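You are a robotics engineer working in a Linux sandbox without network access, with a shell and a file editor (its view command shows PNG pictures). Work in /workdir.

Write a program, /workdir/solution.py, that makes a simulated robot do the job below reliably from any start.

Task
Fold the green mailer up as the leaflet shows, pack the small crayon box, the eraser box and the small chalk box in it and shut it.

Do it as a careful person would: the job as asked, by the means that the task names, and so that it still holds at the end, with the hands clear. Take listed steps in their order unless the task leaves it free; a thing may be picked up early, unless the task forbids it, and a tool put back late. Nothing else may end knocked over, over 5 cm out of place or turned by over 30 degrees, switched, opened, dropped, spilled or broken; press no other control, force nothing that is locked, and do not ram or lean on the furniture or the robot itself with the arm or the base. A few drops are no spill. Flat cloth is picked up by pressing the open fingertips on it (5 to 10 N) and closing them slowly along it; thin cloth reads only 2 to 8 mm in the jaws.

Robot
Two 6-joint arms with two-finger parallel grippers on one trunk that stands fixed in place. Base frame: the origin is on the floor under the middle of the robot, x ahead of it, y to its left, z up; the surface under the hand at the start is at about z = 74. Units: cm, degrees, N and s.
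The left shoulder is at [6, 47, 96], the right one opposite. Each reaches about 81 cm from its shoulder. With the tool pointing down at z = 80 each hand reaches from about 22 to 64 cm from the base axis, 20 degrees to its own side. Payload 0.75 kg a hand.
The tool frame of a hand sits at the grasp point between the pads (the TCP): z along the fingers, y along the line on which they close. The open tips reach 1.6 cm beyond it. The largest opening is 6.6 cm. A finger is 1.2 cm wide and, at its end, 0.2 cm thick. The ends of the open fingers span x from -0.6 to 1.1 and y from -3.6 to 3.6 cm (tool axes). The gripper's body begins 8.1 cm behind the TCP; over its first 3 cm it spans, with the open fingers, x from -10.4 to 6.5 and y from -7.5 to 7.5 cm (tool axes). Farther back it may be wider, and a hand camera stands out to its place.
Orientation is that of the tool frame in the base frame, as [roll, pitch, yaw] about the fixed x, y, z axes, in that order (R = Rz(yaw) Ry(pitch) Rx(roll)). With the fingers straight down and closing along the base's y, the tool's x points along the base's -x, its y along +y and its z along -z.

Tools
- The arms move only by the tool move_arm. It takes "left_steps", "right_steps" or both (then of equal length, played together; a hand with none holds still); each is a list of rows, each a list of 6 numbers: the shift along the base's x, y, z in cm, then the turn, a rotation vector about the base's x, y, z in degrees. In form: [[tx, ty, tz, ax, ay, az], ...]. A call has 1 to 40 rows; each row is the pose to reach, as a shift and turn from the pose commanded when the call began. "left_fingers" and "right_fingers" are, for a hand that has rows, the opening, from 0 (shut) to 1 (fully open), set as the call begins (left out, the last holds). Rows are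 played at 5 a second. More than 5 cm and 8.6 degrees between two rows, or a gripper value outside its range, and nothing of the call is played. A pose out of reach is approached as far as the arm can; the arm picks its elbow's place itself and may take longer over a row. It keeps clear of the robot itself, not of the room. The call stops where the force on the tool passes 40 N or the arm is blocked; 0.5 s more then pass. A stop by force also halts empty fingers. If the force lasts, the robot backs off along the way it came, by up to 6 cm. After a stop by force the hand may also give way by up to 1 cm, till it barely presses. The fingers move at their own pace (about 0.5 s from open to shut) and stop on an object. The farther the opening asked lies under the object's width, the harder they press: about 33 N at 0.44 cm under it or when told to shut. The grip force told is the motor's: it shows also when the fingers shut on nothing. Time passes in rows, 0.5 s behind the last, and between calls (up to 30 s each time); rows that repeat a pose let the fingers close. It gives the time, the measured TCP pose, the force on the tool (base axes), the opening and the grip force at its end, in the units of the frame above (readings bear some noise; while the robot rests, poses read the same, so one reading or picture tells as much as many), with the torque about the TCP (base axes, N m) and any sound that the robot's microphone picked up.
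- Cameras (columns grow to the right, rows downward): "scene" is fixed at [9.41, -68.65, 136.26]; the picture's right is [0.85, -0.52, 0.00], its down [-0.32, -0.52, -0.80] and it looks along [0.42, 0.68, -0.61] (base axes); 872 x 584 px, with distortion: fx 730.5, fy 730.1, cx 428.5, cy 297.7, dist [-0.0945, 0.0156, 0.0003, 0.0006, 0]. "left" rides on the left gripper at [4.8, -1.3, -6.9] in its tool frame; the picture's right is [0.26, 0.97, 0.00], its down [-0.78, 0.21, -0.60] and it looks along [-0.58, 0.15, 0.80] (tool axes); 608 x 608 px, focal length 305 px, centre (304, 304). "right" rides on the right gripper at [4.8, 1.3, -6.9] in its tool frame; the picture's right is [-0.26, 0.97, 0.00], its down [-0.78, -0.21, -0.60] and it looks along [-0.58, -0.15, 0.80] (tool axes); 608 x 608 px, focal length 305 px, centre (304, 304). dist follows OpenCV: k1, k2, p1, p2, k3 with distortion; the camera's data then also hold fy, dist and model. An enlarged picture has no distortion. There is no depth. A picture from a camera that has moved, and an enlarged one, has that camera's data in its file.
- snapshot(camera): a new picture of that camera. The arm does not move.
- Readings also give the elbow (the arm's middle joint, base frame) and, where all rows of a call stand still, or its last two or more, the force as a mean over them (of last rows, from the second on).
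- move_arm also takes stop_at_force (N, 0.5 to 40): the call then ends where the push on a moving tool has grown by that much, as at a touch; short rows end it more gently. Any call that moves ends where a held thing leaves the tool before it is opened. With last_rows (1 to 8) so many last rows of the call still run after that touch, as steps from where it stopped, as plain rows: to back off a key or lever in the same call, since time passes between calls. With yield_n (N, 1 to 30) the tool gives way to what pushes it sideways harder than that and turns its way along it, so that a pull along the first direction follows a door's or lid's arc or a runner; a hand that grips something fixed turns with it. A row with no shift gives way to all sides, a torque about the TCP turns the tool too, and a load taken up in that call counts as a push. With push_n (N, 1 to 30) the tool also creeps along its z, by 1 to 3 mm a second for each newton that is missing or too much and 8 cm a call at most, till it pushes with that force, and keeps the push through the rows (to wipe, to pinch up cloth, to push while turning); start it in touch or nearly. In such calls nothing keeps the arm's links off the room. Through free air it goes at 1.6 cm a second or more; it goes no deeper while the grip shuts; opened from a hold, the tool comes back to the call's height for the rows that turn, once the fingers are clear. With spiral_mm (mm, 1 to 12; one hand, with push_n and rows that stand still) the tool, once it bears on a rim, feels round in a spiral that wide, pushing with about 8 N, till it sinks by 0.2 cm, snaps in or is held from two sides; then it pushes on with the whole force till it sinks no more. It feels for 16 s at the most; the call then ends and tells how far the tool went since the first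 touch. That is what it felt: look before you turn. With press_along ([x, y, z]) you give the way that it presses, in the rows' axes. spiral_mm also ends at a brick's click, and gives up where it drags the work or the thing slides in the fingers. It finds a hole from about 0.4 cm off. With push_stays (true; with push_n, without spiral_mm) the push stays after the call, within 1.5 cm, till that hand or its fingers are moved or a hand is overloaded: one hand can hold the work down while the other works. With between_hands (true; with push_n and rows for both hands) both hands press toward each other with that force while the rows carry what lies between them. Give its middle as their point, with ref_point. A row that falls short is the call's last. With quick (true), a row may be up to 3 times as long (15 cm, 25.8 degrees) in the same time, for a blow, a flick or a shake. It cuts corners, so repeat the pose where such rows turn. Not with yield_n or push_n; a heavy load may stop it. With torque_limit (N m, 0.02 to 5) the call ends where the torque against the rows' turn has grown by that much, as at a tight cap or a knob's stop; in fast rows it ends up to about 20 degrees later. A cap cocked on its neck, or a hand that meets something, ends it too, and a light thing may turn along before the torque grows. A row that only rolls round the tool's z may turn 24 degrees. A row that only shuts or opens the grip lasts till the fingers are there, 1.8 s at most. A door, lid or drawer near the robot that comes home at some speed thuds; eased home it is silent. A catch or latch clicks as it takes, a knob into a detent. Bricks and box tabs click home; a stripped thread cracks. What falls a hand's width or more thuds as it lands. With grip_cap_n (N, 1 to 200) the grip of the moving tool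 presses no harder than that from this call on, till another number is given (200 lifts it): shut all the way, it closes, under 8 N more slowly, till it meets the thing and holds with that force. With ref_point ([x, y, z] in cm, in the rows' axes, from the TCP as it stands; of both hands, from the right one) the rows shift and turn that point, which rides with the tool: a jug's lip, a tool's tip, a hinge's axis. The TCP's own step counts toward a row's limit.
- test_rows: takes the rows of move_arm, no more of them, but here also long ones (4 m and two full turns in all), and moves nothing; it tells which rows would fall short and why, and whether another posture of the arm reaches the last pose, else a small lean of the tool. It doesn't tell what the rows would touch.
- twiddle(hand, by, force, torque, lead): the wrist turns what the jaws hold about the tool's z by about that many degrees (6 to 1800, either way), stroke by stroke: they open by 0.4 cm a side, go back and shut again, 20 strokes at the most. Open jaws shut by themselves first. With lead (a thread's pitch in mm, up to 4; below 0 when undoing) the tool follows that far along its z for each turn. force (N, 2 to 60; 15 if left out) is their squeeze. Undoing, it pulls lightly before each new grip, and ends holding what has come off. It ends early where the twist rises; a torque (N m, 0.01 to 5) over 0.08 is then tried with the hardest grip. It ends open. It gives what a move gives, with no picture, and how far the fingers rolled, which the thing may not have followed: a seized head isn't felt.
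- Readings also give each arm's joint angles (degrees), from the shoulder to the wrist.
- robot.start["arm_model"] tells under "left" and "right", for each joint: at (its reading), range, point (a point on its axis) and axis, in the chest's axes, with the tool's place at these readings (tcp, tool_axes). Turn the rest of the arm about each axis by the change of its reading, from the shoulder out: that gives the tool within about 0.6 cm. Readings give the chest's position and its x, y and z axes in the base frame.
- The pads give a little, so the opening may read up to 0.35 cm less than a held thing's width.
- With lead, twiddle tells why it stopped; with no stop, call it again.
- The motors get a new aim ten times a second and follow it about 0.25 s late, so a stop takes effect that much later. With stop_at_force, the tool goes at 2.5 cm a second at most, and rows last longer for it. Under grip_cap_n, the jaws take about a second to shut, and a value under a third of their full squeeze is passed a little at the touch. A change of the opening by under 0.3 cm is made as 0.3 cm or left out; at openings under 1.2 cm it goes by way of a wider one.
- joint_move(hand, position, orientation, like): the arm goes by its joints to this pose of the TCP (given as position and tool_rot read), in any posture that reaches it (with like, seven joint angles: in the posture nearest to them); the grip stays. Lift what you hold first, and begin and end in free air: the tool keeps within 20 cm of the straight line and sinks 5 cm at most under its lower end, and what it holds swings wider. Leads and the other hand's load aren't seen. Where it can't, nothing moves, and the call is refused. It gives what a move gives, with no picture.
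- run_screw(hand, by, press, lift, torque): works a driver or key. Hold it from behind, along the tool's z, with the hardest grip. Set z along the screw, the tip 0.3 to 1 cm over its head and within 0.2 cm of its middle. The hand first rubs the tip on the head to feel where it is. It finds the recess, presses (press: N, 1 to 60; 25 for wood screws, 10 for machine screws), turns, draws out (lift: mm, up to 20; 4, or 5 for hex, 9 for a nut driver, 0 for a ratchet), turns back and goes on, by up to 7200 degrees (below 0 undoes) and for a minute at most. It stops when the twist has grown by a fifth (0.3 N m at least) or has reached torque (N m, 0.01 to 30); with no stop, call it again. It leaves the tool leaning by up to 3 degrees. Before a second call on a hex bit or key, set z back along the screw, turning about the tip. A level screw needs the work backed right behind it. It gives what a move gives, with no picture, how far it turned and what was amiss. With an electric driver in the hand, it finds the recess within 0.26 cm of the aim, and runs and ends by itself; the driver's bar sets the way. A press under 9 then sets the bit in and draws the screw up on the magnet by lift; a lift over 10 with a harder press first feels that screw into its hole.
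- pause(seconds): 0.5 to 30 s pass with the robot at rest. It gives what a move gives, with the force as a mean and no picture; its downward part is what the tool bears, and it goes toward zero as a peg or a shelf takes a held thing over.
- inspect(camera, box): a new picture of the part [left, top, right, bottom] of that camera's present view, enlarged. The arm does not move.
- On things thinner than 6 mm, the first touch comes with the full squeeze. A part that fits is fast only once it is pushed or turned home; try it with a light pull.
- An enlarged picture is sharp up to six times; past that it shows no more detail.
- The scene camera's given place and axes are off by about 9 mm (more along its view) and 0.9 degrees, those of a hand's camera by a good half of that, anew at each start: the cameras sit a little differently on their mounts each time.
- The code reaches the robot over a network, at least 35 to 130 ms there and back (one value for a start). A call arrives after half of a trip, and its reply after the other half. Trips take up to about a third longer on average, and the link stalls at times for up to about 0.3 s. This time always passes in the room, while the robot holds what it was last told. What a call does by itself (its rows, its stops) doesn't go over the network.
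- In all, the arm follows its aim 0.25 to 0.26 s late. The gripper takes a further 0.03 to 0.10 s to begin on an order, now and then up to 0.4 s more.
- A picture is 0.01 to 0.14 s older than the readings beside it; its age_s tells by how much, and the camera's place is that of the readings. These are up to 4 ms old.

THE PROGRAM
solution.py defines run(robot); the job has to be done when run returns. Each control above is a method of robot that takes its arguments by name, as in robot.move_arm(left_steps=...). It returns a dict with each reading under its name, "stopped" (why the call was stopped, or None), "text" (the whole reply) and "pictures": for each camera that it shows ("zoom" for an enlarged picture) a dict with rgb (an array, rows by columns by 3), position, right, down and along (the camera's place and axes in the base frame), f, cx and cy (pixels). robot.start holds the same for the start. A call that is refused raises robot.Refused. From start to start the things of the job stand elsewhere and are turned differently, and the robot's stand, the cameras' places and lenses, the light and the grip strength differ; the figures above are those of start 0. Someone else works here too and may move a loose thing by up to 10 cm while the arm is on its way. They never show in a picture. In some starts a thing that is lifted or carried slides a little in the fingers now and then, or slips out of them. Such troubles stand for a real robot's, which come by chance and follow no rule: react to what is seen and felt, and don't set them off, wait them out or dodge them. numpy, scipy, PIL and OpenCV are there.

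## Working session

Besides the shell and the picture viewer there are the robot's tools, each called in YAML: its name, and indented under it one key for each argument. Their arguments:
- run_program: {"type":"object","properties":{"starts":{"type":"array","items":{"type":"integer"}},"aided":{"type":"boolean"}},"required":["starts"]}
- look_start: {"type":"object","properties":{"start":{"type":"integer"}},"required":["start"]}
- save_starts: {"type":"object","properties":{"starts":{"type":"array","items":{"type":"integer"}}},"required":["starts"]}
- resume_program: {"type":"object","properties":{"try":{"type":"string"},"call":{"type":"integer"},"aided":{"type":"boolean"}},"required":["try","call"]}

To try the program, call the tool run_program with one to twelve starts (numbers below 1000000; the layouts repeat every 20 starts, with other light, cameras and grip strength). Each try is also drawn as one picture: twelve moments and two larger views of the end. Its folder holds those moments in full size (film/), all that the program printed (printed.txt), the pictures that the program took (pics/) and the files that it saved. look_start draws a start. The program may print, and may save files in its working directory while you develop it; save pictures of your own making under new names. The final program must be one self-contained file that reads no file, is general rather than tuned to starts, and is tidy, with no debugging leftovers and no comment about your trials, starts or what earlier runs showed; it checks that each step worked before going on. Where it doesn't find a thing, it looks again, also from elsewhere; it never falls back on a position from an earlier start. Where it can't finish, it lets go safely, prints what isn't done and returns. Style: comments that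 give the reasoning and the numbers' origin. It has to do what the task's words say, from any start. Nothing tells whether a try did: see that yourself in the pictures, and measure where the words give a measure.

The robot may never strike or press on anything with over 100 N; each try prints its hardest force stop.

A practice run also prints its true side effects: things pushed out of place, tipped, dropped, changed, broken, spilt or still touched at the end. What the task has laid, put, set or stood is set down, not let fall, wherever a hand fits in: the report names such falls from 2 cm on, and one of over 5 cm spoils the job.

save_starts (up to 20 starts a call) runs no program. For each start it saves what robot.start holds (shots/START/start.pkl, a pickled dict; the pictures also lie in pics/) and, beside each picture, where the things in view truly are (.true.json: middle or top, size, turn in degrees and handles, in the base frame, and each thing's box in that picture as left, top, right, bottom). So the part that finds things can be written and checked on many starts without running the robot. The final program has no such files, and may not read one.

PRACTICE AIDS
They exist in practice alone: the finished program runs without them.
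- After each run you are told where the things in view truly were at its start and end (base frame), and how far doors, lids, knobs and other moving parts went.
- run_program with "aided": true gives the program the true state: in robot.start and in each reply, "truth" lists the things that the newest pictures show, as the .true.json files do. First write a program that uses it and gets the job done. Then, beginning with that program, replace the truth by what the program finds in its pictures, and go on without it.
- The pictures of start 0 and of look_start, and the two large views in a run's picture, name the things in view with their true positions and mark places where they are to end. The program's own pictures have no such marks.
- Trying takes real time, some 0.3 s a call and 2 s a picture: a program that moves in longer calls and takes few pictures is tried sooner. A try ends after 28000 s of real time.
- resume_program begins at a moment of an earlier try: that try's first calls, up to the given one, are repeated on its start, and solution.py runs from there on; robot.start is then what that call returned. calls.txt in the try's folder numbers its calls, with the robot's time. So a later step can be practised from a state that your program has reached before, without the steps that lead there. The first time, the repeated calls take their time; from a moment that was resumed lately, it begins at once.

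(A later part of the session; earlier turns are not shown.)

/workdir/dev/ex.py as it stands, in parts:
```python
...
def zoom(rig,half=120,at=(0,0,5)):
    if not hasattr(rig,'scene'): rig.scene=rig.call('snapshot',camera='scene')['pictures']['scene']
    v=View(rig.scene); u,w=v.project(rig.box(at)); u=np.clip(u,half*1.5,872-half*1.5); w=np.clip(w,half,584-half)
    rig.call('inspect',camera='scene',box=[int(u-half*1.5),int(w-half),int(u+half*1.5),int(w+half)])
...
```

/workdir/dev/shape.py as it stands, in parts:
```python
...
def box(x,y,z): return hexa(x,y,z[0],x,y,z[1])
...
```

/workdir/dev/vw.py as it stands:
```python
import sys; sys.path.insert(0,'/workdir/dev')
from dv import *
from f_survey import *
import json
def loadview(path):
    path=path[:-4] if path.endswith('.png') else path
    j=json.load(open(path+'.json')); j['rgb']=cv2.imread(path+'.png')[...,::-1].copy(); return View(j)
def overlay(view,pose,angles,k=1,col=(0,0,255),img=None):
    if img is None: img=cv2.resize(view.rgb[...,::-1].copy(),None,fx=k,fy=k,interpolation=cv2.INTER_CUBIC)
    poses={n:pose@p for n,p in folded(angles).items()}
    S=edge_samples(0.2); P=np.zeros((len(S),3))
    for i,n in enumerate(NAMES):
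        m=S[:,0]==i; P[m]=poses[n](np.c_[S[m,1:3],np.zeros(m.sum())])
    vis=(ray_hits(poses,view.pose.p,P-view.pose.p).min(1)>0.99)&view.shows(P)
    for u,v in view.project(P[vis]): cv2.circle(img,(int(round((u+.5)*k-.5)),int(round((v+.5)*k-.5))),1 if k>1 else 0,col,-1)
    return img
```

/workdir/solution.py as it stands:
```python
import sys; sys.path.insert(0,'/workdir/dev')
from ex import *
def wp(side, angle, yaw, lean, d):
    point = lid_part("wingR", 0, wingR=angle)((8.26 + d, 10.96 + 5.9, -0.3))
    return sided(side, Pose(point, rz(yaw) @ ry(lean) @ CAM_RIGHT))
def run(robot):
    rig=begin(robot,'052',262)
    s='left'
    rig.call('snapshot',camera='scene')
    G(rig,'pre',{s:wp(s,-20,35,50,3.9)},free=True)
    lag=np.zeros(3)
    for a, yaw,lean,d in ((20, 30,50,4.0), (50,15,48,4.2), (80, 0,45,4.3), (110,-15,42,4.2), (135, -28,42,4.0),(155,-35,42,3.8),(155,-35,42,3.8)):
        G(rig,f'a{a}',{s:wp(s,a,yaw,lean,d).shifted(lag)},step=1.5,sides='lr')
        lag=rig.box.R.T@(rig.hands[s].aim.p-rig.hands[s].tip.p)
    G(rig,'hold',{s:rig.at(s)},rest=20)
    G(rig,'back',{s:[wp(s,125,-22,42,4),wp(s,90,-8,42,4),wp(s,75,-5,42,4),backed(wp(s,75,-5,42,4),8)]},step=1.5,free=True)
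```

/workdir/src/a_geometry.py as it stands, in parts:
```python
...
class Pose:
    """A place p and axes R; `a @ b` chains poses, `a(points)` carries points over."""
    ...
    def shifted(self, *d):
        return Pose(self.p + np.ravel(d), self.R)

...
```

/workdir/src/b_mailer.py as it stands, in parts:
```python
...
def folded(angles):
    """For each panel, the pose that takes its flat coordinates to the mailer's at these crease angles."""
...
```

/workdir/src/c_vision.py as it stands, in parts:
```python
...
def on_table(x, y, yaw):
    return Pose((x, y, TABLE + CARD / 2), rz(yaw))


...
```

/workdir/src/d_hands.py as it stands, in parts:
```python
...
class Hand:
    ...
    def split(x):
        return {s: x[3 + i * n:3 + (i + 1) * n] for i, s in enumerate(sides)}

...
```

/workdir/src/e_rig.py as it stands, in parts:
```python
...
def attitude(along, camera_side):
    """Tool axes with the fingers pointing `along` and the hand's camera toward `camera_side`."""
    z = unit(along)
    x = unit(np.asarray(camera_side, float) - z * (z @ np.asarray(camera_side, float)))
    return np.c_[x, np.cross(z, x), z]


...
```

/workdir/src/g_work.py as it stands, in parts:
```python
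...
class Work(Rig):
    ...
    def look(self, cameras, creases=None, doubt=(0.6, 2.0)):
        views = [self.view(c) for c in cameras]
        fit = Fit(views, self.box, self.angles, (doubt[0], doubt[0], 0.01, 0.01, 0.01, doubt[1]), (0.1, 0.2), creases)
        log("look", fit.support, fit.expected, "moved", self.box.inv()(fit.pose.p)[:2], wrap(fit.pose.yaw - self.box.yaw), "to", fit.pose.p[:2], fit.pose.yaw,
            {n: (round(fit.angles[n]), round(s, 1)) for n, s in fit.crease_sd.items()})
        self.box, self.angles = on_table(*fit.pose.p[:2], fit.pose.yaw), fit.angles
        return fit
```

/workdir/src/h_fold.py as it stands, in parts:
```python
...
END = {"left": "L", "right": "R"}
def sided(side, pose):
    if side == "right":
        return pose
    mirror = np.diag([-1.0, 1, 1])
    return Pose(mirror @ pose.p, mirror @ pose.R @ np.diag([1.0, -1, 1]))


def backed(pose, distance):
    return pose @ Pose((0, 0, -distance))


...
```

```bash
cd /workdir; cat src/c_vision.py src/f_survey.py dev/dv.py dev/shape.py dev/lg dev/py
```

```text
from b_mailer import *

# ----------------------------------------------------------------------------------------------
# Pictures
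# ----------------------------------------------------------------------------------------------


class View:
    """A picture with its camera's pose (x right, y down, z ahead)."""

    def __init__(self, picture):
        u, _, v = np.linalg.svd(np.array([picture["right"], picture["down"], picture["along"]], float).T)
        self.pose = Pose(picture["position"], u @ v)
        self.f = vec(picture["f"], picture.get("fy", picture["f"]))
        self.centre = vec(picture["cx"], picture["cy"]) - 0.5
        self.dist = picture.get("dist")
        self.rgb = np.asarray(picture["rgb"])
        # The log ratio of green to the larger other colour is about 0.4 on the card and about 0 on
        # the table in any light; the 12 grey levels keep the grain of dark parts out of it.
        soft = cv2.GaussianBlur(self.rgb.astype(np.float32), (0, 0), 0.7)
        self.green = np.log((soft[..., 1] + 12) / (np.maximum(soft[..., 0], soft[..., 2]) + 12))
        self.bright = soft.max(2)
        self.not_green = self.rgb[..., ::2].mean(2, dtype=np.float32)

    def depth(self, points):
        return (points - self.pose.p) @ self.pose.R[:, 2]

    def project(self, points):
        d = (points - self.pose.p) @ self.pose.R
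        xy = d[..., :2] / np.maximum(d[..., 2:], 1e-3)
        if self.dist is not None:
            r2 = np.minimum(np.sum(xy * xy, -1, keepdims=True), 1.5)
            xy = xy * (1 + self.dist[0] * r2 + self.dist[1] * r2 * r2)
        return xy * self.f + self.centre

    def shows(self, points, rim=4):
        uv = self.project(points)
        size = vec(*self.rgb.shape[1::-1])
        return (self.depth(points) > 2) & np.all((uv > rim) & (uv < size - 1 - rim), -1)


def sample(image, uv, outside=0.0):
    return map_coordinates(image, [uv[..., 1], uv[..., 0]], order=1, cval=outside)


def sharpest_rise(image, uv, normal, offset):
    """Sub-pixel place of the rise in `image` within 2.5 px of the offset along the normal."""
    e = np.arange(-2.5, 2.6, 0.5)
    profile = sample(image, uv[:, None] + (offset[:, None] + e)[..., None] * normal[:, None])
    rise = np.maximum(np.diff(profile, axis=1), 0) ** 2 + 1e-6
    return offset + rise @ (e[1:] - 0.25) / rise.sum(1)


def contour(view, poses):
    """Points on the panels' edges as the view sees them: panel, place, pixel, outward normal in the
    picture, and how far along the ray just outside of the edge another panel lies (1 = at the edge)."""
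    panel = EDGES[:, 0].astype(int)
    R = np.array([poses[n].R for n in NAMES])[panel]
    P = np.einsum("nij,nj->ni", R[:, :, :2], EDGES[:, 1:3]) + np.array([poses[n].p for n in NAMES])[panel]
    along = np.einsum("nij,nj->ni", R[:, :, :2], EDGES[:, 3:5])
    out = np.cross(along, P - view.pose.p)
    out *= (np.sign(np.sum(out * np.cross(along, R[:, :, 2]), 1)) / np.linalg.norm(out, axis=1))[:, None]
    P = P + R[:, :, 2] * (CARD / 2 * np.sign(np.sum(out * R[:, :, 2], 1)))[:, None]
    seen = view.shows(P)
    panel, P, along, out = panel[seen], P[seen], along[seen], out[seen]
    uv = view.project(P)
    normal = (view.project(P + 0.01 * along) - uv)[:, ::-1] * [1, -1]
    outward = np.sign(np.sum(normal * (view.project(P + 0.01 * out) - uv), 1))
    normal *= (outward / (np.linalg.norm(normal, axis=1) + 1e-12))[:, None]
    hits = ray_hits(poses, view.pose.p, P + 0.3 * out - view.pose.p)
    hits[np.arange(len(P)), panel] = np.inf
    return panel, P, uv, normal, hits.min(1, initial=np.inf)


def seek_outline(view, uv, normal, reach):
    """Offsets along the normals to where green gives way to something lit that is not green.
    Dark things don't count: they may be a finger in front of the card."""
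    step = 0.5 if reach < 8 else 1.0
    s = np.arange(-reach - 4, reach + 4.01, step)
    k = int(3 / step)
    line = uv[:, None] + s[None, :, None] * normal[:, None]
    green, bright = sample(view.green, line), sample(view.bright, line)
    card = np.cumsum(np.clip((green - 0.1) / 0.15, 0, 1), 1)
    behind = np.cumsum(np.clip((0.25 - green) / 0.15, 0, 1) * np.clip((bright - 45) / 25, 0, 1), 1)
    j = np.arange(k, len(s) - k - 1)
    score = np.minimum(card[:, j] - card[:, j - k], behind[:, j + k] - behind[:, j]) / k
    best = np.argmax(score - 0.3 * np.abs(s[j]) / reach, 1)
    found = score[np.arange(len(uv)), best] > 0.6
    return sharpest_rise(view.not_green, uv, normal, s[j][best] + step / 2), found


class Fit:
    """Draws the model onto the green outline in some views, by Gauss-Newton steps with a narrowing search.
    Unknown are the mailer's pose, a correction of each camera and the named creases; the `doubt`s
    are their standard deviations beforehand (cm, degrees)."""

    def __init__(self, views, pose, angles, doubt, camera_doubt, crease_doubt=None, reaches=(24, 16, 10, 6, 4, 3)):
        self.views, self.pose, self.angles = views, pose, dict(angles)
        self.creases = list(crease_doubt or {})
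        spread = np.r_[doubt, np.tile(np.repeat(camera_doubt, 3), len(views)), [crease_doubt[n] for n in self.creases]]
        prior = np.diag(1 / spread ** 2)
        x = np.zeros(len(spread))
        for reach in reaches:
            J, r, self.panel, self.expected = self.measure(reach)
            scale = max(0.7, reach / 5)
            dx = np.zeros(len(x))
            for widen in (3, 2, 1, 1, 1):
                # Neighbouring edge points share their errors, so each counts as twice as noisy.
                w = 1 / (1 + ((r - J @ dx) / (scale * widen)) ** 2) / (2 * scale) ** 2
                information = (J * w[:, None]).T @ J + prior
                dx = np.linalg.solve(information, J.T @ (w * r) - prior @ x)
            x += dx
            self.apply(dx)
        self.covariance = np.linalg.inv(information)
        self.panel = self.panel[np.abs(r - J @ dx) < 1.5]
        self.support = len(self.panel)
        sd = np.sqrt(np.diag(self.covariance))
        self.pose_sd = sd[:6]
        self.crease_sd = dict(zip(self.creases, sd[len(sd) - len(self.creases):]))

    def measure(self, reach):
        poses = {n: self.pose @ p for n, p in folded(self.angles).items()}
        first_crease = 6 + 6 * len(self.views)
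        rows, offsets, panels, expected = [], [], [], 0
        for k, view in enumerate(self.views):
            panel, P, uv, normal, behind = contour(view, poses)
            offset, found = seek_outline(view, uv, normal, reach)
            use = found & np.isinf(behind)
            expected += np.isinf(behind).sum()
            panel, P, uv, normal = panel[use], P[use], uv[use], normal[use]
            G = np.stack([np.sum((view.project(P + 0.01 * e) - uv) * normal, 1) / 0.01 for e in np.eye(3)], 1)
            J = np.zeros((len(P), first_crease + len(self.creases)))
            J[:, :6] = np.c_[G, np.radians(np.cross(P - self.pose.p, G))]
            J[:, 6 + 6 * k:12 + 6 * k] = -np.c_[G, np.radians(np.cross(P - view.pose.p, G))]
            for i, name in enumerate(self.creases):
                swing = np.cross(poses[name].R @ PANELS[name]["axis"], P - poses[name](PANELS[name]["pivot"]))
                J[:, first_crease + i] = CARRIED[panel, NAMES.index(name)] * np.radians(np.sum(swing * G, 1))
            rows.append(J)
            offsets.append(offset[use])
            panels.append(panel)
        return np.vstack(rows), np.concatenate(offsets), np.concatenate(panels), expected

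    def apply(self, dx):
        def moved(pose, d):
            return Pose(pose.p + d[:3], rot(d[3:6]) @ pose.R)

        self.pose = moved(self.pose, dx)
        for k, view in enumerate(self.views):
            view.pose = moved(view.pose, dx[6 + 6 * k:])
        for name, d in zip(self.creases, dx[6 + 6 * len(self.views):]):
            self.angles[name] = self.angles.get(name, 0.0) + d


def on_table(x, y, yaw):
    return Pose((x, y, TABLE + CARD / 2), rz(yaw))


def find_blank(views):
    """Coarse pose of the flat blank and the share of it that was seen: the green of the views, laid on
    a 0.5 cm map of the table, is matched with the die cut at every 4 degrees."""
    cell, x0, y0, half = 0.5, -15.0, -85.0, 56
    Y, X = np.meshgrid(np.arange(y0, 75, cell), np.arange(x0, 100, cell))
    P = np.stack([X, Y, np.full_like(X, TABLE + CARD)], -1)
    vote, seen = np.zeros(X.shape), np.zeros(X.shape)
    for view in views:
        uv, shown = view.project(P), view.shows(P)
        card = shown & (sample(view.green, uv) > 0.22)
        bare = shown & ~card & (sample(view.bright, uv) > 70)
        vote += 1.0 * card - 1.0 * bare
        seen += card
    vote = np.clip(vote, -1, 1).astype(np.float32)
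    best = (-np.inf,)
    for yaw in range(-180, 180, 4):
        shape = np.zeros((2 * half + 1, 2 * half + 1), np.uint8)
        for panel in PANELS.values():
            corners = (panel["outline"] @ rz(yaw)[:2, :2].T / cell + half)[:, ::-1]
            cv2.fillPoly(shape, [np.round(corners * 16).astype(np.int32)], 1, shift=4)
        rim = cv2.dilate(shape, np.ones((9, 9), np.uint8)) - shape
        _, score, _, (j, i) = cv2.minMaxLoc(cv2.matchTemplate(vote, shape - np.float32(0.5) * rim, cv2.TM_CCORR))
        if score > best[0]:
            share = np.mean(seen[i:i + len(shape), j:j + len(shape)][shape > 0] > 0)
            best = (score, on_table(x0 + (i + half) * cell, y0 + (j + half) * cell, yaw), share)
    return best[1:]


def find_fingertips(views, tip, opening):
    """Corrects `tip`, the fingertips' pose in a hand camera's frame, on the open fingers' outline.
    The fingers are what stays dark in all views while the room behind them changes."""
    view = views[0]
    image = np.max([v.bright for v in views], 0)
    table = np.median(image[:200])
    t = np.linspace(0.15, 0.9, 14)[:, None]
    points, along, middle = [], [], []
    for s in (-1, 1):
        # Outline edges of a finger, triangulated from pictures at several openings: the 1 cm wide
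        # end, and the first 2 cm of the inner far edge and of the outer near edge.
        for a, b in (((0.5, 0, 0), (-0.5, 0, 0)), ((-0.5, 0, 0), (-1.28, 0.21, -2)), ((0.46, 0.09, 0), (0.83, 0.94, -2))):
            a, b = ((vec(*c) + [0, opening / 2, 0]) * [1, s, 1] for c in (a, b))
            points.append(a + t * (b - a))
            along.append(np.tile(unit(b - a), (len(t), 1)))
            middle.append(np.tile(vec(0, s * (opening / 2 + 0.3), -1.2), (len(t), 1)))
    points, along, middle = np.vstack(points), np.vstack(along), np.vstack(middle)

    def pixels(pose, P):
        d = pose(P)
        return d[:, :2] / d[:, 2:] * view.f + view.centre

    x = np.zeros(6)
    for reach in (18, 12, 8, 5, 3):
        pose = tip @ nudge(x)
        uv = pixels(pose, points)
        normal = (pixels(pose, points + 0.01 * along) - uv)[:, ::-1] * [1, -1]
        normal *= (np.sign(np.sum(normal * (uv - pixels(pose, middle)), 1)) / np.linalg.norm(normal, axis=1))[:, None]
        s = np.arange(-reach - 3, reach + 3.1)
        lit = np.clip((sample(image, uv[:, None] + s[None, :, None] * normal[:, None]) / table - 0.4) / 0.3, 0, 1)
        rise = lit[:, 4:] - lit[:, :-4]
        best = np.argmax(rise - 0.3 * np.abs(s[2:-2]) / reach, 1)
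        found = rise[np.arange(len(uv)), best] > 0.5
        edge = uv + sharpest_rise(image, uv, normal, s[2:-2][best])[:, None] * normal

        def misfit(x):
            off = np.sum((pixels(tip @ nudge(x), points) - edge) * normal, 1)[found]
            return np.r_[off / max(1.0, reach / 5), x[:3] / 1.0, x[3:] / 0.4]

        result = least_squares(misfit, x, loss="soft_l1")
        x = result.x
    return tip @ nudge(x), np.sum(np.abs(result.fun[:-6]) < 1.5) / len(points)
from e_rig import *

# ----------------------------------------------------------------------------------------------
# Finding the blank, and learning the arms' errors on it
# ----------------------------------------------------------------------------------------------

FLAT_DOUBT = (2, 2, 0.01, 0.01, 0.01, 3)


def park(side):
    """High up and out of the other arm's way."""
    return Pose((27, 33 * SIDE[side], 102), DOWN)


def survey_poses(hand, centre):
    """Views of the blank that work all three wrist joints: (turn about the vertical, lean toward the
    hand's own side, lean toward the robot, height)."""
    s = SIDE[hand.side]
    for turn, lean, back, height in ((0, 10, 0, 22), (-45, 15, -15, 15), (-90, 30, 0, 14), (-20, 50, -10, 12),
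                                     (0, 30, 25, 14), (45, 25, 10, 12), (90, 25, 0, 14), (30, 15, -15, 17)):
        for more in range(0, 40, 3):
            R = rx(-s * min(lean + more, 55)) @ ry(-back) @ rz(s * turn) @ DOWN
            sight = R @ (-0.35, 0, 0.93)
            p = centre + sight / sight[2] * height + (0, 0.4 * s * more, 0)
            pose = Pose((np.clip(p[0], 27, 44), *p[1:]), R)
            if hand.reaches(pose):
                yield pose
                break


def sight_blank(view, blank, doubt):
    """The camera's pose over the blank, and its weights; None if too little of the outline fits."""
    fit = Fit([view], blank, {}, [1e-3] * 6, doubt, reaches=(48, 32, 24, 16, 10, 6, 4, 3) if doubt[1] > 1 else (16, 10, 6, 4, 3))
    if fit.support < max(60, 0.4 * fit.expected):
        return None
    turn = np.kron(np.eye(2), blank.R.T)
    # What the arm's model leaves unexplained is about 0.05 cm and 0.1 degrees.
    covariance = turn @ fit.covariance[6:12, 6:12] @ turn.T + np.diag([0.05] * 3 + [0.1] * 3) ** 2
    return blank.inv() @ view.pose, np.linalg.inv(np.linalg.cholesky(covariance))


def survey(rig):
    """Returns the blank's pose; the hands then know their errors."""
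    rig.move({s: [rig.hands[s].aim.shifted(0, 0, max(0, 100 - rig.hands[s].aim.p[2])), park(s)] for s in SIDE},
             fingers=dict.fromkeys(SIDE, FULL_OPENING), free=True)
    views = [View(p) for p in rig.robot.start["pictures"].values()] + [rig.view("scene")]
    blank, share = find_blank(views)
    if share < 0.5:
        raise Trouble("the flat mailer was not found")
    sightings = []
    for side in ("right", "left"):
        hand, views = rig.hands[side], []
        for pose in list(survey_poses(hand, blank((0, 4, 0)))):
            rig.move({side: pose}, free=True)
            views.append(rig.view(side))
            known = sum(s[0] == side for s in sightings)
            seen = sight_blank(views[-1], blank, (2, 4) if known < 3 else (0.7, 1))
            if seen:
                sightings.append((side, hand.joints, *seen))
                blank, misfit = calibrate(rig.hands, sightings, blank)
            hand.aim = hand.tip
        hand.tip_in_camera, share = find_fingertips(views, (hand.mount @ nudge(hand.errors[12:])).inv() @ NOMINAL_TIP, hand.opening)
        hand.aim = hand.tip
        log(side, "views", len(views), sum(s[0] == side for s in sightings), "fingers", share, (hand.mount @ nudge(hand.errors[12:]) @ hand.tip_in_camera).p, "errors", hand.errors)
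        rig.move({side: park(side)}, free=True)
    log("blank", blank.p, blank.yaw, "misfit", np.sqrt(np.mean(misfit ** 2, 1)))
    return blank
"""dev harness: logging, state pickles for resume"""
import sys, pickle, os, builtins, time, glob
import numpy as np
sys.path.insert(0,'/workdir/src')
np.set_printoptions(precision=2,suppress=True,linewidth=220)
_f=None
def log(*a):
    global _f
    if _f is None: _f=open('log.txt','a')
    print(f'[{Dev.n}]',*[f'{x:.2f}' if isinstance(x,(float,np.floating)) else x for x in a],file=_f,flush=True)
builtins.log=log
class Dev:
    n=0; obj=None; truth=None; last=None
    def __init__(s,robot,n=0):
        s._r=robot; s.start=robot.start; s.Refused=robot.Refused; Dev.n=n; Dev.obj=None
        global _f; _f=None
        os.makedirs('st',exist_ok=True); Dev.truth=robot.start.get('truth'); Dev.last=robot.start
    def save(s):
        if Dev.obj is not None: pickle.dump(Dev.obj,open(f'st/{Dev.n}.pkl','wb'))
    def __reduce__(s): return (type(None),())
    def __getattr__(s,name):
        f=getattr(s._r,name)
        def g(**kw):
            if not os.path.exists(f'st/{Dev.n}.pkl'): s.save()
            r=f(**kw); Dev.n+=1
            if 'truth' in r: Dev.truth=r['truth']
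            if 'left_position' in r: Dev.last=r
            if r.get('stopped'): log('STOPPED',r['stopped'])
            for l in r.get('text','').split('\n'):
                if 'out of reach' in l or 'sound' in l or 'heard' in l: log('NOTE',l[:220])
            with open('texts.txt','a') as t: t.write(f'--- {Dev.n} {name} { {k:v for k,v in kw.items() if "steps" not in k} }\n{r.get("text")}\n')
            return r
        return g
def load(run,n):
    d=glob.glob(f'/workdir/runs/{run}*')[0]
    return pickle.load(open(f'{d}/st/{n}.pkl','rb'))
def tangles():
    return ' '.join(f"{t['name'].replace('green mailer ','').replace('left','L').replace('right','R')}={t['now']}" for t in Dev.truth or [] if 'now' in t)
def tget(name):
    for t in Dev.truth or []:
        if t['name']==name: return t
"""dev: box model of the gripper (tip frame), clearances and drawings"""
from vw import *
from scipy.spatial import cKDTree
def hexa(x0,y0,z0,x1,y1,z1):
    return np.array([(x,y,z0) for x,y in ((x0[0],y0[0]),(x0[1],y0[0]),(x0[1],y0[1]),(x0[0],y0[1]))]+[(x,y,z1) for x,y in ((x1[0],y1[0]),(x1[1],y1[0]),(x1[1],y1[1]),(x1[0],y1[1]))],float)
def box(x,y,z): return hexa(x,y,z[0],x,y,z[1])
def parts(w,side='right'):
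    P={}; c=1.3 if side=='right' else -1.3
    for s in (-1,1):
        P[f'f{s:+d}']=hexa((-.5,.5),(s*w/2,s*(w/2+.15)),0,(-3.2,2.2),(s*(w/2+.75),s*(w/2+3.1)),-7)
        P[f'c{s:+d}']=box((-2.6,2.0),(s*(w/2+.75),s*(w/2+3.3)),(-7,-9.3))
    P['rail']=box((-2.8,2.0),(-7.5,7.5),(-9.3,-11.8))
    P['cam']=box((2,6.1),(c-1.1,c+1.1),(-9.6,-11.7))
    P['motor']=box((-4,1.5),(-2.5,2.5),(-11.8,-15.5))
    P['d405']=np.array([(x,y,z) for y in (-2.2,2.2) for x,z in ((-7.2,-15.9),(-11.9,-13.9),(-11,-11.6),(-4,-13.8))])
    P['wrist']=box((-3.5,2),(-3,3),(-15.5,-23))
    return P
ED=[(0,1),(1,2),(2,3),(3,0),(4,5),(5,6),(6,7),(7,4),(0,4),(1,5),(2,6),(3,7)]
FA=[(0,1,2,3),(4,5,6,7),(0,1,5,4),(1,2,6,5),(2,3,7,6),(3,0,4,7)]
_c={}
def cloud(w,side):
    k=(round(w,1),side)
    if k not in _c:
        out={}
        for n,V in parts(w,side).items():
            pts=[]
            for a,b,c,d in FA:
                nu=int(max(np.linalg.norm(V[b]-V[a]),np.linalg.norm(V[c]-V[d]))/0.35)+2; nv=int(max(np.linalg.norm(V[d]-V[a]),np.linalg.norm(V[c]-V[b]))/0.35)+2
                u,v=[g.ravel()[:,None] for g in np.meshgrid(np.linspace(0,1,nu),np.linspace(0,1,nv))]
                pts.append((1-v)*((1-u)*V[a]+u*V[b])+v*((1-u)*V[d]+u*V[c]))
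            out[n]=np.vstack(pts)
        _c[k]=out
    return _c[k]
def pdist(name,pose,P):
    q=pose.inv()(P); o=PANELS[name]['outline']; d=np.full(len(q),1e3)
    for a,b in zip(o,np.roll(o,-1,0)):
        t=np.clip((q[:,:2]-a)@(b-a)/((b-a)@(b-a)),0,1); d=np.minimum(d,np.linalg.norm(q[:,:2]-a-t[:,None]*(b-a),axis=1))
    d[within(o,q[:,:2])]=0
    return np.hypot(d,q[:,2])-CARD/2
def clear(hands,angles,B=None,under=1.0,skip_tip=1.2):
    """hands: {side:(pose in mailer frame, opening)} -> text of near pairs"""
    poses=folded(angles); out=[]; C={}
    for side,(T,w) in hands.items():
        C[side]={n:T(p[p[:,2]<-skip_tip]) for n,p in cloud(w,side).items()}
        for n,P in C[side].items():
            for name in NAMES:
                if np.abs(poses[name].R[2,2]-1)<1e-3 and abs(poses[name].p[2])<1e-3: continue
                q=poses[name].inv()(P); o=PANELS[name]['outline']
                m=(np.abs(q[:,2])<under+.2)&np.all(q[:,:2]>o.min(0)-under,1)&np.all(q[:,:2]<o.max(0)+under,1)
                if m.any():
                    d=pdist(name,poses[name],P[m]).min()
                    if d<under: out.append(f'{side[0]}.{n}-{name}:{d:.1f}')
            if n[0]!='f' and P[:,2].min()<under+0.5: out.append(f'{side[0]}.{n}-table:{P[:,2].min():.1f}')
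            if B is not None:
                W=B(P); d=np.hypot(np.maximum(W[:,0]-17,0),np.maximum(W[:,2]-83,0)).min()
                if d<under: out.append(f'{side[0]}.{n}-platform:{d:.1f}')
        if B is not None:
            tool=B@T@NOMINAL_TIP.inv(); q=inverse(side,tool); wd=wrist_distance(side,tool)
            if not (wd<58 and q[1]<65 and 18<q[4]<118 and max(abs(q[3]),abs(q[5]))<160): out.append(f'{side[0]} REACH d{wd:.0f} q{q[1:].round()}')
    if len(C)==2:
        a,b=(np.vstack(list(C[s].values()))[::3] for s in ('left','right'))
        d=cKDTree(a).query(b)[0].min()
        if d<4: out.append(f'hands:{d:.1f}')
    return ' '.join(out)
def draw(hands,angles,eye=(30,-50,30),k=11,size=420,at=(0,0,7)):
    z=unit(-vec(*eye)); x=unit(np.cross(z,(0,0,1)) if abs(z[2])<0.99 else vec(1,0,0)); y=np.cross(z,x); M=np.array([x,y,z])
    pts=[];col=[]
    for n,p in folded(angles).items():
        o=PANELS[n]['outline']; g=np.stack(np.meshgrid(np.arange(o[:,0].min(),o[:,0].max(),.08),np.arange(o[:,1].min(),o[:,1].max(),.08)),-1).reshape(-1,2); g=g[within(o,g)]
        sh=0.55+0.45*abs(p.R[:,2]@unit((.3,-.5,.8))); pts.append(p(np.c_[g,np.zeros(len(g))])); col.append(np.tile(vec(90,200,90)*sh,(len(g),1)))
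        e=np.vstack([a+(b-a)*np.linspace(0,1,150)[:,None] for a,b in zip(o,np.roll(o,-1,0))]); pts.append(p(np.c_[e,np.zeros(len(e))])-0.15*z); col.append(np.zeros((len(e),3)))
    for side,(T,w) in hands.items():
        for n,P in cloud(w,side).items():
            pts.append(T(P)); col.append(np.tile((255,150,80) if side=='left' else (80,120,255),(len(P),1)))
        for n,V in parts(w,side).items():
            e=np.vstack([V[a]+(V[b]-V[a])*np.linspace(0,1,120)[:,None] for a,b in ED]); pts.append(T(e)); col.append(np.tile((120,50,0) if side=='left' else (0,0,140),(len(e),1)))
    P=(np.vstack(pts)-at)@M.T; col=np.vstack(col); o=np.argsort(-P[:,2]); uv=(P[o,:2]*k+size/2).astype(int); ok=np.all((uv>=0)&(uv<size),1)
    im=np.full((size,size,3),255,np.uint8); im[uv[ok,1],uv[ok,0]]=col[o][ok]; return im
#!/bin/bash
cd /workdir/runs; d=$(ls -d [0-9]* | tail -1); echo $d; sed 's/  */ /g; s/\[ /[/g; s/ \]/]/g' $d/log.txt | cut -c1-${1:-230}
#!/bin/bash
cd /tmp; PYTHONPATH=$PYTHONPATH:/workdir/dev python3 "$@"
```

View /workdir/start0/pics/000_scene.png

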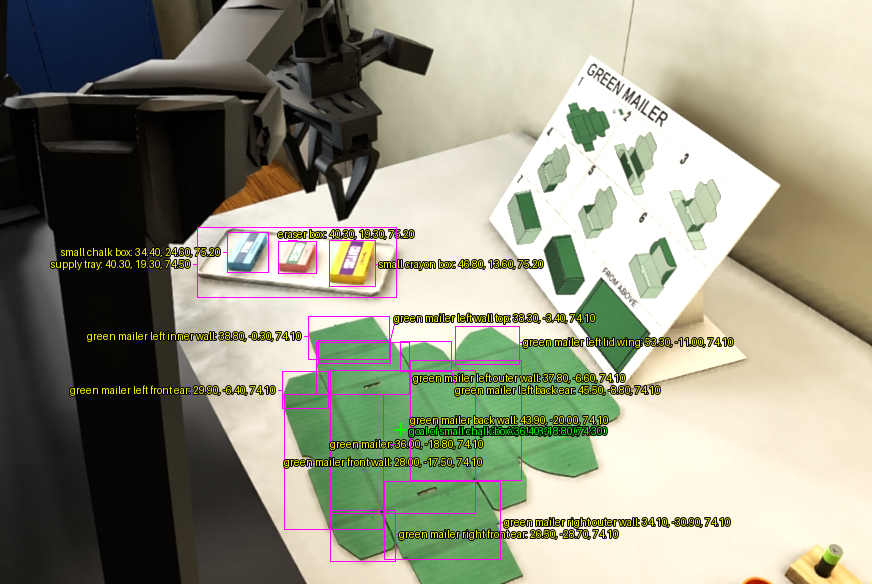

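```bash
cd /workdir; for r in 052 053 054; do echo == $r; cat runs/${r}_start2/printed.txt | cut -c1-260 | sed -E 's/ (ear|outer|top|inner)[A-Z]+=[0-9]+//g' | head -40; done; cat runs/052_start2/solution.py
```

```text
== 052
== 053
== 054
stopped at a155
import sys; sys.path.insert(0,'/workdir/dev')
from ex import *
def run(robot):
    rig=begin(robot,'050',259)
    rig.angles.update(SHUT,lid=0)
    rig.go({'left':Pose((-22,0,14),rig.at('left').R)},free=True)
    carry(rig,'right',on_table(35,-14,-90)); R_(rig,'carried')
    fold_wing(rig,'left')
    s='left'; g=tuck_grip(s,0,0)
    G(rig,'pre',{s:rig.via(s,(-22,3,19),backed(g,8))},{s:4},free=True)
    rig.look([s],{'lid':3,'tuck':5,'wingL':8})
    G(rig,'in',{s:g},step=2,free=True)
    G(rig,'shut',{s:g},{s:0},rest=3,grip_cap_n=200)
    G(rig,'press',{s:g.shifted(0,0,-0.4)},step=1)
    leave_lid(rig,'right'); R_(rig,'left lid','lr')
    fold_wing(rig,'right')
    G(rig,'roll',{s:[tuck_grip(s,0,t).shifted(0,0,-0.4) for t in (20,45,70,92)]},step=2,rest=20)
    zoom(rig,80,(0,2,10))
    G(rig,'unroll',{s:[tuck_grip(s,0,t) for t in (70,55)]},step=2)
    G(rig,'off',{s:[tuck_grip(s,0,55),backed(tuck_grip(s,0,55),9)]},{s:2.0},step=2,free=True)
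    zoom(rig,80,(0,2,10)); R_(rig,'end','lr')
```

```bash
cd /workdir; for r in 052 053 054; do echo == $r; sed 's/  */ /g; s/\[ /[/g; s/ \]/]/g' runs/${r}_start2/log.txt | sed -E 's/ (ear|outer|top|inner)[A-Z]+=[0-9]+//g' | cut -c1-240 ; done; ls runs/052_start2/pics
```

```text
== 052
[261] carried r e[-0.2 0.2 0.3] t1 F[-1. 4. 0.] w0.22 g33 (34.5, -13.5, 74.2, -89.0, 0) front=89 back=90 lid=2
[264] pushed l e[-2.4 3. -0.4] t4 F[-18. -2. 4.] w0.0 g26 | r e[1.6 1.2 0.3] t2 F[10. 1. 3.] w0.22 g34 (35.5, -15.0, 74.4, -92.0, 3) lid=4 wingL=91
[266] back l e[0. 0. 0.] t0 F[4. 3. -2.] w0.0 g26 | r e[0.4 0.4 0.3] t1 F[0. 0. 1.] w0.22 g33 (34.6, -14.1, 74.2, -89.0, 0) front=89 back=90 lid=2 wingL=55
[267] pre l e[0. 0. 0.] t0 F[-2. -3. 1.] w4.0 g0 (34.6, -14.1, 74.2, -90.0, 0) front=90 back=90 lid=2 wingL=55
[268] look 355 558 moved [0.16 0.34] -0.38 to [35.05 -14.16] -89.78 {'lid': (2, np.float64(0.4)), 'tuck': (0, np.float64(1.1)), 'wingL': (93, np.float64(8.0))}
[269] in l e[0. 0. 0.] t0 F[-3. -3. 2.] w4.0 g0 (34.6, -14.1, 74.2, -90.0, 0) front=90 back=90 lid=2 wingL=55
[270] shut l e[0.1 -0.2 -0.] t0 F[-5. -5. 2.] w0.18 g33 (34.8, -14.0, 74.2, -91.0, 0) front=90 back=90 lid=2 tuck=-3 wingL=55 wingR=-2
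[271] press l e[0.1 -0.2 0.4] t0 F[-6. -3. 5.] w0.18 g33 (34.8, -14.0, 74.2, -91.0, 0) front=90 back=90 lid=2 tuck=-3 wingL=55 wingR=-2
[272] left lid l e[-0. 0.2 0.4] t1 F[-3. -2. 4.] w0.18 g33 | r e[0. 0. 0.] t0 F[-0. -1. -3.] w4.01 g0 (34.9, -14.0, 74.2, -90.0, 0) wingL=55
[276] pushed l e[-0.1 0.4 0.4] t1 F[-1. -1. 3.] w0.18 g33 | r e[-0.1 -0.1 -0.1] t1 F[3. -3. 0.] w0.0 g25 (35.1, -14.0, 74.2, -89.0, 1) front=90 back=90 wingL=55 wingR=150
[278] back l e[-0.1 0.5 0.4] t1 F[-0. 0. 4.] w0.18 g33 | r e[0. 0. 0.] t0 F[-0. -1. -3.] w0.0 g25 (35.0, -14.0, 74.2, -90.0, 1) wingL=55 wingR=88
[280] roll l e[0.4 -0.1 0.2] t1 F[-3. -2. 3.] w0.18 g33 (38.8, -14.5, 74.4, -90.0, 3) front=90 lid=19 tuck=68 wingL=55 wingR=88
[282] unroll l e[0.1 0.2 0.1] t0 F[0. 0. -1.] w0.18 g33 (37.8, -14.1, 74.4, -90.0, 3) back=91 lid=10 tuck=40 wingL=55 wingR=88
[283] off l e[0. 0. 0.] t0 F[4. 2. -2.] w1.98 g0 (37.6, -13.9, 74.1, -89.0, 0) tuck=37 wingL=55 wingR=88
[284] end l e[0. 0. 0.] t0 F[4. 2. -2.] w1.98 g0 | r e[0. 0.3 0.3] t0 F[-0. -0. -2.] w0.0 g25 (37.6, -13.9, 74.1, -89.0, 0) tuck=37 wingL=55 wingR=88
== 053
[264] a0 l e[-0. 0. -0.] t0 F[5. 6. -2.] w0.0 g26 | r e[-0.1 0.1 0.3] t1 F[-1. 3. -0.] w0.22 g33 (34.4, -13.6, 74.1, -89.0, 0) back=90 lid=2 wingL=2
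[265] a22 l e[-0.3 0.4 -0.] t0 F[5. 5. -2.] w0.0 g26 | r e[-0.1 0.1 0.3] t1 F[-1. 1. 0.] w0.22 g33 (34.2, -13.8, 74.1, -88.0, 0) back=90 lid=2 wingL=8 wingR=2
[266] a45 l e[-0.9 1. -0.] t1 F[1. 6. -1.] w0.0 g26 | r e[-0.1 0.1 0.3] t1 F[-0. 3. 1.] w0.22 g33 (34.0, -13.9, 74.2, -87.0, 0) back=90 lid=2 wingL=14 wingR=2
[268] a68 l e[-0.6 1. 0.1] t1 F[1. 5. -2.] w0.0 g26 | r e[0. 0.1 0.3] t1 F[1. 1. 1.] w0.23 g33 (33.9, -14.0, 74.2, -86.0, 0) back=90 lid=2 wingL=37 wingR=3
[269] a90 l e[-1.1 1.4 -0.] t1 F[-0. 6. 0.] w0.0 g26 | r e[0.1 0. 0.3] t1 F[3. 1. 1.] w0.23 g33 (33.8, -14.2, 74.2, -86.0, 0) back=90 lid=2 wingL=47 wingR=4
[271] a108 l e[-1.5 2. -0.2] t2 F[-11. -1. 2.] w0.0 g26 | r e[0.3 0.2 0.3] t1 F[4. 0. 1.] w0.23 g34 (33.9, -14.4, 74.2, -85.0, 0) lid=2 wingL=56 wingR=4
[273] a125 l e[-1.9 2.4 -0.3] t2 F[-15. -2. 3.] w0.0 g26 | r e[0.7 0.5 0.3] t1 F[7. 0. 2.] w0.23 g34 (34.3, -14.7, 74.2, -87.0, 1) lid=2 wingL=67 wingR=4
== 054
[264] pre l e[0. 0. 0.] t0 F[-5. -6. 0.] w0.0 g26 (34.4, -13.6, 74.1, -90.0, 0) back=90 lid=2
[265] a20 l e[-0.2 0.3 -0.] t0 F[5. 7. -1.] w0.0 g25 | r e[-0.1 0.1 0.3] t1 F[-1. 1. 0.] w0.22 g33 (34.3, -13.8, 74.1, -88.0, 0) back=90 lid=2 wingL=7
[266] a50 l e[-0.6 1.1 -0.] t1 F[2. 7. -3.] w0.0 g26 | r e[-0.1 0. 0.3] t1 F[-0. 2. 1.] w0.23 g33 (33.7, -14.0, 74.1, -85.0, 0) back=90 lid=2 wingL=15 wingR=4
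[267] a80 l e[-1.1 1.8 0.1] t2 F[-1. 6. -1.] w0.0 g26 | r e[-0. -0.1 0.3] t1 F[3. -0. 2.] w0.31 g33 (33.1, -14.5, 74.2, -81.0, 0) back=90 lid=2 wingL=30 wingR=9
[268] a110 l e[-1.5 2.1 -0.2] t2 F[-15. -1. 3.] w0.0 g26 | r e[0.6 0.3 0.3] t1 F[7. -0. 4.] w0.47 g34 (32.7, -15.9, 74.3, -75.0, 1) back=90 lid=2 wingL=52 wingR=11
[269] a135 l e[-2.6 3.3 -0.5] t4 F[-24. -3. 5.] w0.0 g26 | r e[1.8 1.3 0.3] t2 F[14. 0. 5.] w0.43 g33 (33.8, -16.7, 74.4, -79.0, 3) back=90 lid=3 wingL=73 wingR=8
[270] a155 l e[-4.1 5.7 -0.6] t6 F[-26. -1. 6.] w0.0 g25 | r e[2.3 1.6 0.3] t3 F[17. 1. 6.] w0.29 g33 (35.1, -16.2, 74.5, -86.0, 3) lid=4 wingL=91 wingR=5
[271] STOPPED stopped in row 4 (left hand): the arm was blocked; the commanded pose is now the measured one
[271] a155 l e[0. 0. 0.] t0 F[2. 2. 1.] w0.0 g25 | r e[0. 0. 0.] t0 F[2. -1. 2.] w0.23 g33 (35.7, -16.1, 74.5, -90.0, 3) lid=4 wingL=82 wingR=3
320_zoom.json
320_zoom.png
326_zoom.json
326_zoom.png
329_left.json
329_left.png
339_zoom.json
339_zoom.png
344_zoom.json
344_zoom.png
347_zoom.json
347_zoom.png
```

```bash
cd /workdir; python3 dev/mont.py 2 640 runs/052_start2/pics/*zoom.png; cat dev/mont.py
```

```text
import sys,cv2,numpy as np,glob
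def mont(files,out,cols=3,w=600):
    ims=[]
    for f in files:
        i=cv2.imread(f) if isinstance(f,str) else f
        i=cv2.resize(i,(w,int(w*i.shape[0]/i.shape[1])),interpolation=cv2.INTER_AREA)
        if isinstance(f,str): cv2.putText(i,f.split('/')[-1][:-4],(4,16),0,0.55,(0,255,255),2)
        ims.append(i)
    rows=[]
    for k in range(0,len(ims),cols):
        r=ims[k:k+cols]; h=max(i.shape[0] for i in r)
        r=[cv2.copyMakeBorder(i,0,h-i.shape[0],0,0,0) for i in r]+[np.zeros((h,w,3),np.uint8)]*(cols-len(r))
        rows.append(np.hstack(r))
    cv2.imwrite(out,np.vstack(rows))
if __name__=='__main__':
    cols,w=int(sys.argv[1]),int(sys.argv[2]); mont(sys.argv[3:],'/workdir/pics/m.png',cols,w)
```

View /workdir/pics/m.png

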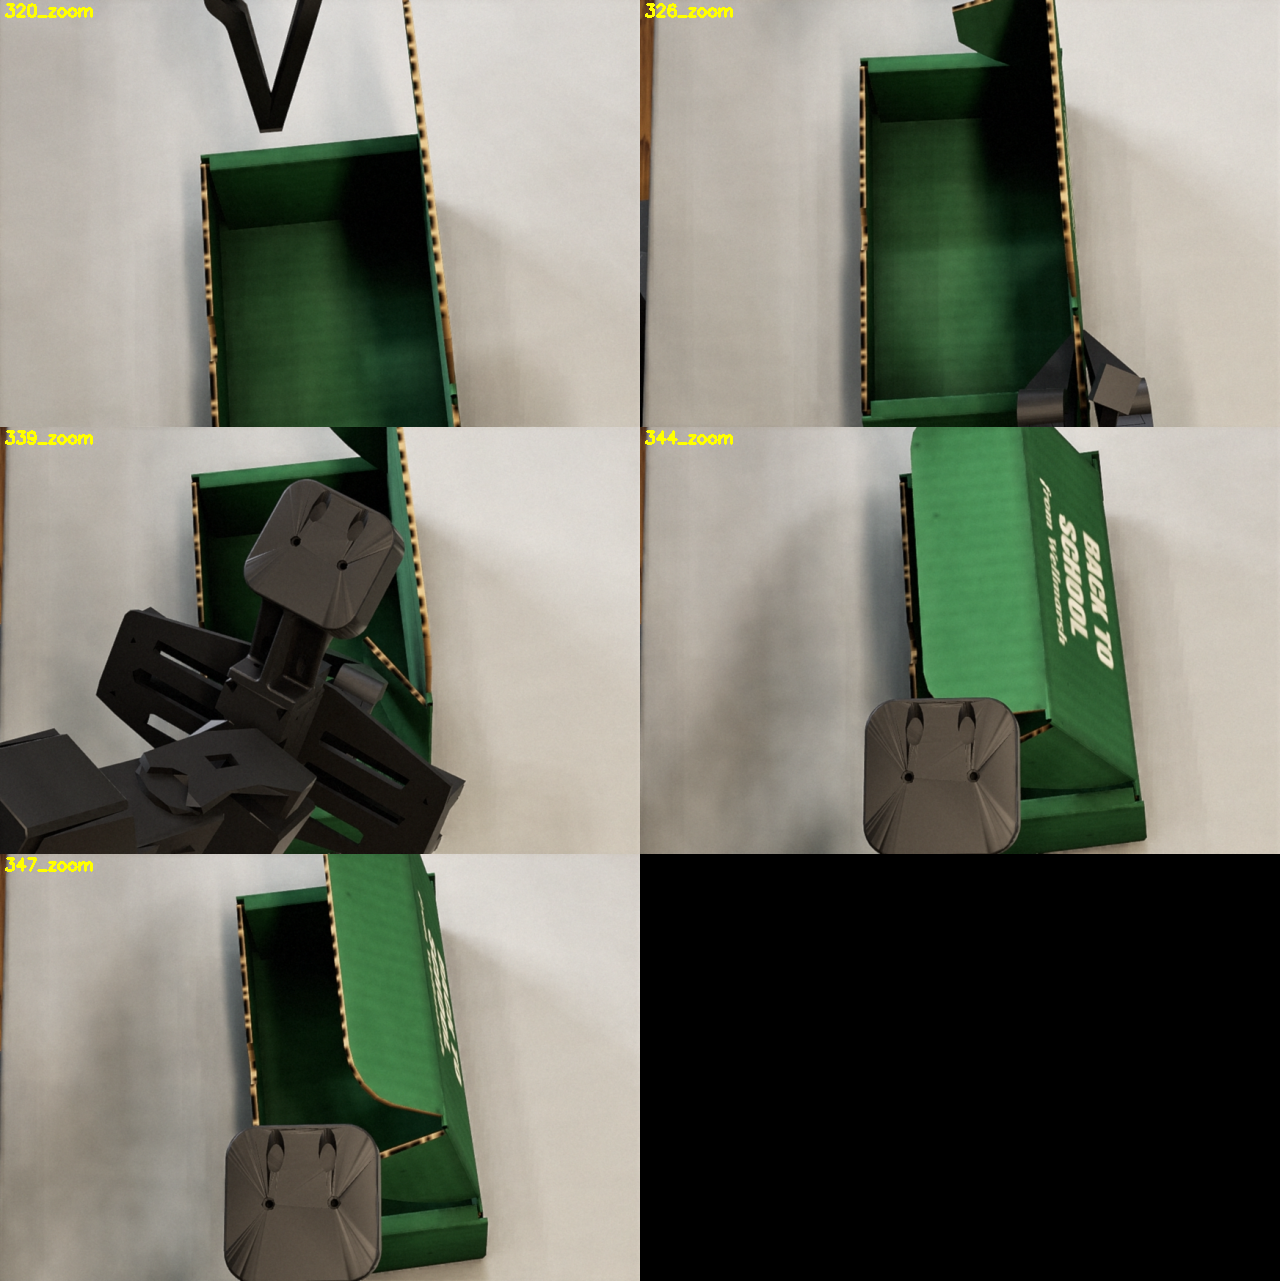

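```bash
cd /workdir; cat > src/k_close.py <<'EOF'
from i_sides import *

SHUT = dict(front=90, back=90, **{n + e: 90 for n in ("earF", "earB", "outer", "top", "inner") for e in "LR"})


def lid_part(name, lid, **angles):
    return folded({"back": 90, "lid": lid, **angles})[name]


def wing_push(side, angle, yaw, lean=42, d=3.8):
    point = lid_part("wingR", 0, wingR=angle)((8.26 + d, 10.96 + 5.7, -0.35))
    return sided(side, Pose(point, rz(yaw) @ ry(lean) @ CAM_RIGHT))


def tuck_grip(side, lid, tuck):
    lean = 75
    R = attitude((-sin(lean), -cos(lean), 0), (-cos(lean), sin(lean), 0))
    return sided(side, lid_part("tuck", lid, tuck=tuck) @ Pose((6.2, 20.93 + 2.8, 0), R))


def backstop(side, y=5.45):
    return sided(side, Pose((2.5, y, 3.5), rz(25) @ ry(55) @ CAM_FRONT))


CAGE = 4.6


def cage(lid, tuck, pitch, turn=CAM_RIGHT):
    """One fingertip lies on the tuck, the other on the lid, CAGE from it."""
    top, flap, R = lid_part("lid", lid), lid_part("tuck", lid, tuck=tuck), rx(pitch) @ turn
    corner = top((0, 20.93, 0))
    across = rx(pitch) @ (0, CAGE, 0)
    on_top, on_flap = corner - top.R[:, 2] * CARD / 2, corner - flap.R[:, 2] * CARD / 2
    r, s = np.linalg.solve(np.c_[flap.R[1:, 1], top.R[1:, 1]], (on_top - on_flap - across)[1:])
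    cage.rs = r, s
    return Pose(on_flap + r * flap.R[:, 1] + across / 2, R)


WING_PATH = ((-25, 20, 3.8), (0, 14, 3.7), (45, -15, 3.6), (90, -48, 3.7), (125, -58, 3.8))


def fold_wing(work, side, to=158):
    path = [wing_push(side, a, yaw, d=d) for a, yaw, d in WING_PATH + ((to, -60, 3.8),)]
    work.go({side: work.via(side, sided(side, Pose((22, 4, 17))).p, backed(path[0], 5)) + path[:1]}, {side: 0}, free=True)
    for k in path[1:-1]:
        work.go({side: k}, step=1.5)
        R_(work, "push", "lr")
    work.go({side: path[-1]}, step=1.5, rest=22)
    R_(work, "pushed", "lr")
    zoom(work, 80, (0, 2, 10))
    clear = wing_push(side, 70, -45)
    work.go({side: [path[4], path[3], clear, backed(clear, 8)]}, step=1.5, free=True)
    R_(work, "back", "lr")
    work.angles["wing" + END[side]] = 92


def hold_tuck(work, side):
    grip = tuck_grip(side, 0, 0)
    work.go({side: work.via(side, sided(side, Pose((21, 1, 19))).p, backed(grip, 8))}, {side: 4.0}, free=True)
    work.look([side], {"lid": 3, "tuck": 5})
    work.go({side: grip}, step=2, free=True)
    work.go({side: grip}, {side: 0}, rest=3, grip_cap_n=200)
    work.go({side: grip.shifted(0, 0, -0.4)}, step=1)
    R_(work, "tuck held", "lr")


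def release(work, side, opening=4.0, back=9):
    grip = work.box.inv() @ work.hands[side].tip
    work.go({side: [grip, backed(grip, back)]}, {side: opening}, step=2, free=True)
EOF
cat > /tmp/c1.py <<'EOF'
from shape import *
import sys; sys.path.insert(0,'/workdir/src')
from k_close import *
for B in (on_table(35,-14,-90),on_table(34,-9.5,-90),on_table(34,-9.5,-100),on_table(34,-9.5,-108)):
    print('BOX',B.p,B.yaw)
    for s in ('right','left'):
        o=OTHER[s]
        for a,yaw,d in WING_PATH+((158,-60,3.8),):
            A=dict(SHUT,**{'wing'+END[s]:a}); 
            if s=='left': A['wingR']=92
            t=clear({s:(wing_push(s,a,yaw,d=d),0),o:(tuck_grip(o,0,0),0.2)},A,B,0.6)
            t=' '.join(x for x in t.split(' ') if not (x[0]==o[0] and '.f' in x and 'tuck' in x))
            print(' ',s,a,t)
    for tk in (0,45,90,115):
        print('  roll',tk,clear({'left':(backstop('left'),0),'right':(tuck_grip('right',0,tk),0.2)},dict(SHUT,wingL=92,wingR=92,tuck=tk),B,0.6))
    for turn,nm in ((CAM_RIGHT,'R'),(CAM_LEFT,'L')):
      for l,tk,p in ((0,90,-15),(0,105,-15),(15,114,-8),(30,116,0),(45,116,12),(60,116,28),(70,112,38)):
        c=cage(l,tk,p,turn)
        print('  cage',nm,l,tk,p,np.round(cage.rs,1),c.p.round(1),clear({'left':(backstop('left'),0),'right':(c,CAGE)},dict(SHUT,wingL=92,wingR=92,tuck=tk,lid=l),B,0.5))
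EOF
dev/py /tmp/c1.py
```

```text
BOX [ 35.   -14.    74.14] -90.0
  right -25 r.f-1-wingR:0.3 r.f+1-wingR:-0.1
  right 0 r.f-1-wingR:0.4 r.f+1-wingR:-0.1
  right 45 r.f-1-wingR:0.4 r.f+1-wingR:-0.1Traceback (most recent call last):
  File "/tmp/c1.py", line 12, in <module>
    t=' '.join(x for x in t.split(' ') if not (x[0]==o[0] and '.f' in x and 'tuck' in x))
  File "/tmp/c1.py", line 12, in <genexpr>
    t=' '.join(x for x in t.split(' ') if not (x[0]==o[0] and '.f' in x and 'tuck' in x))
                                               ~^^^
IndexError: string index out of range
```

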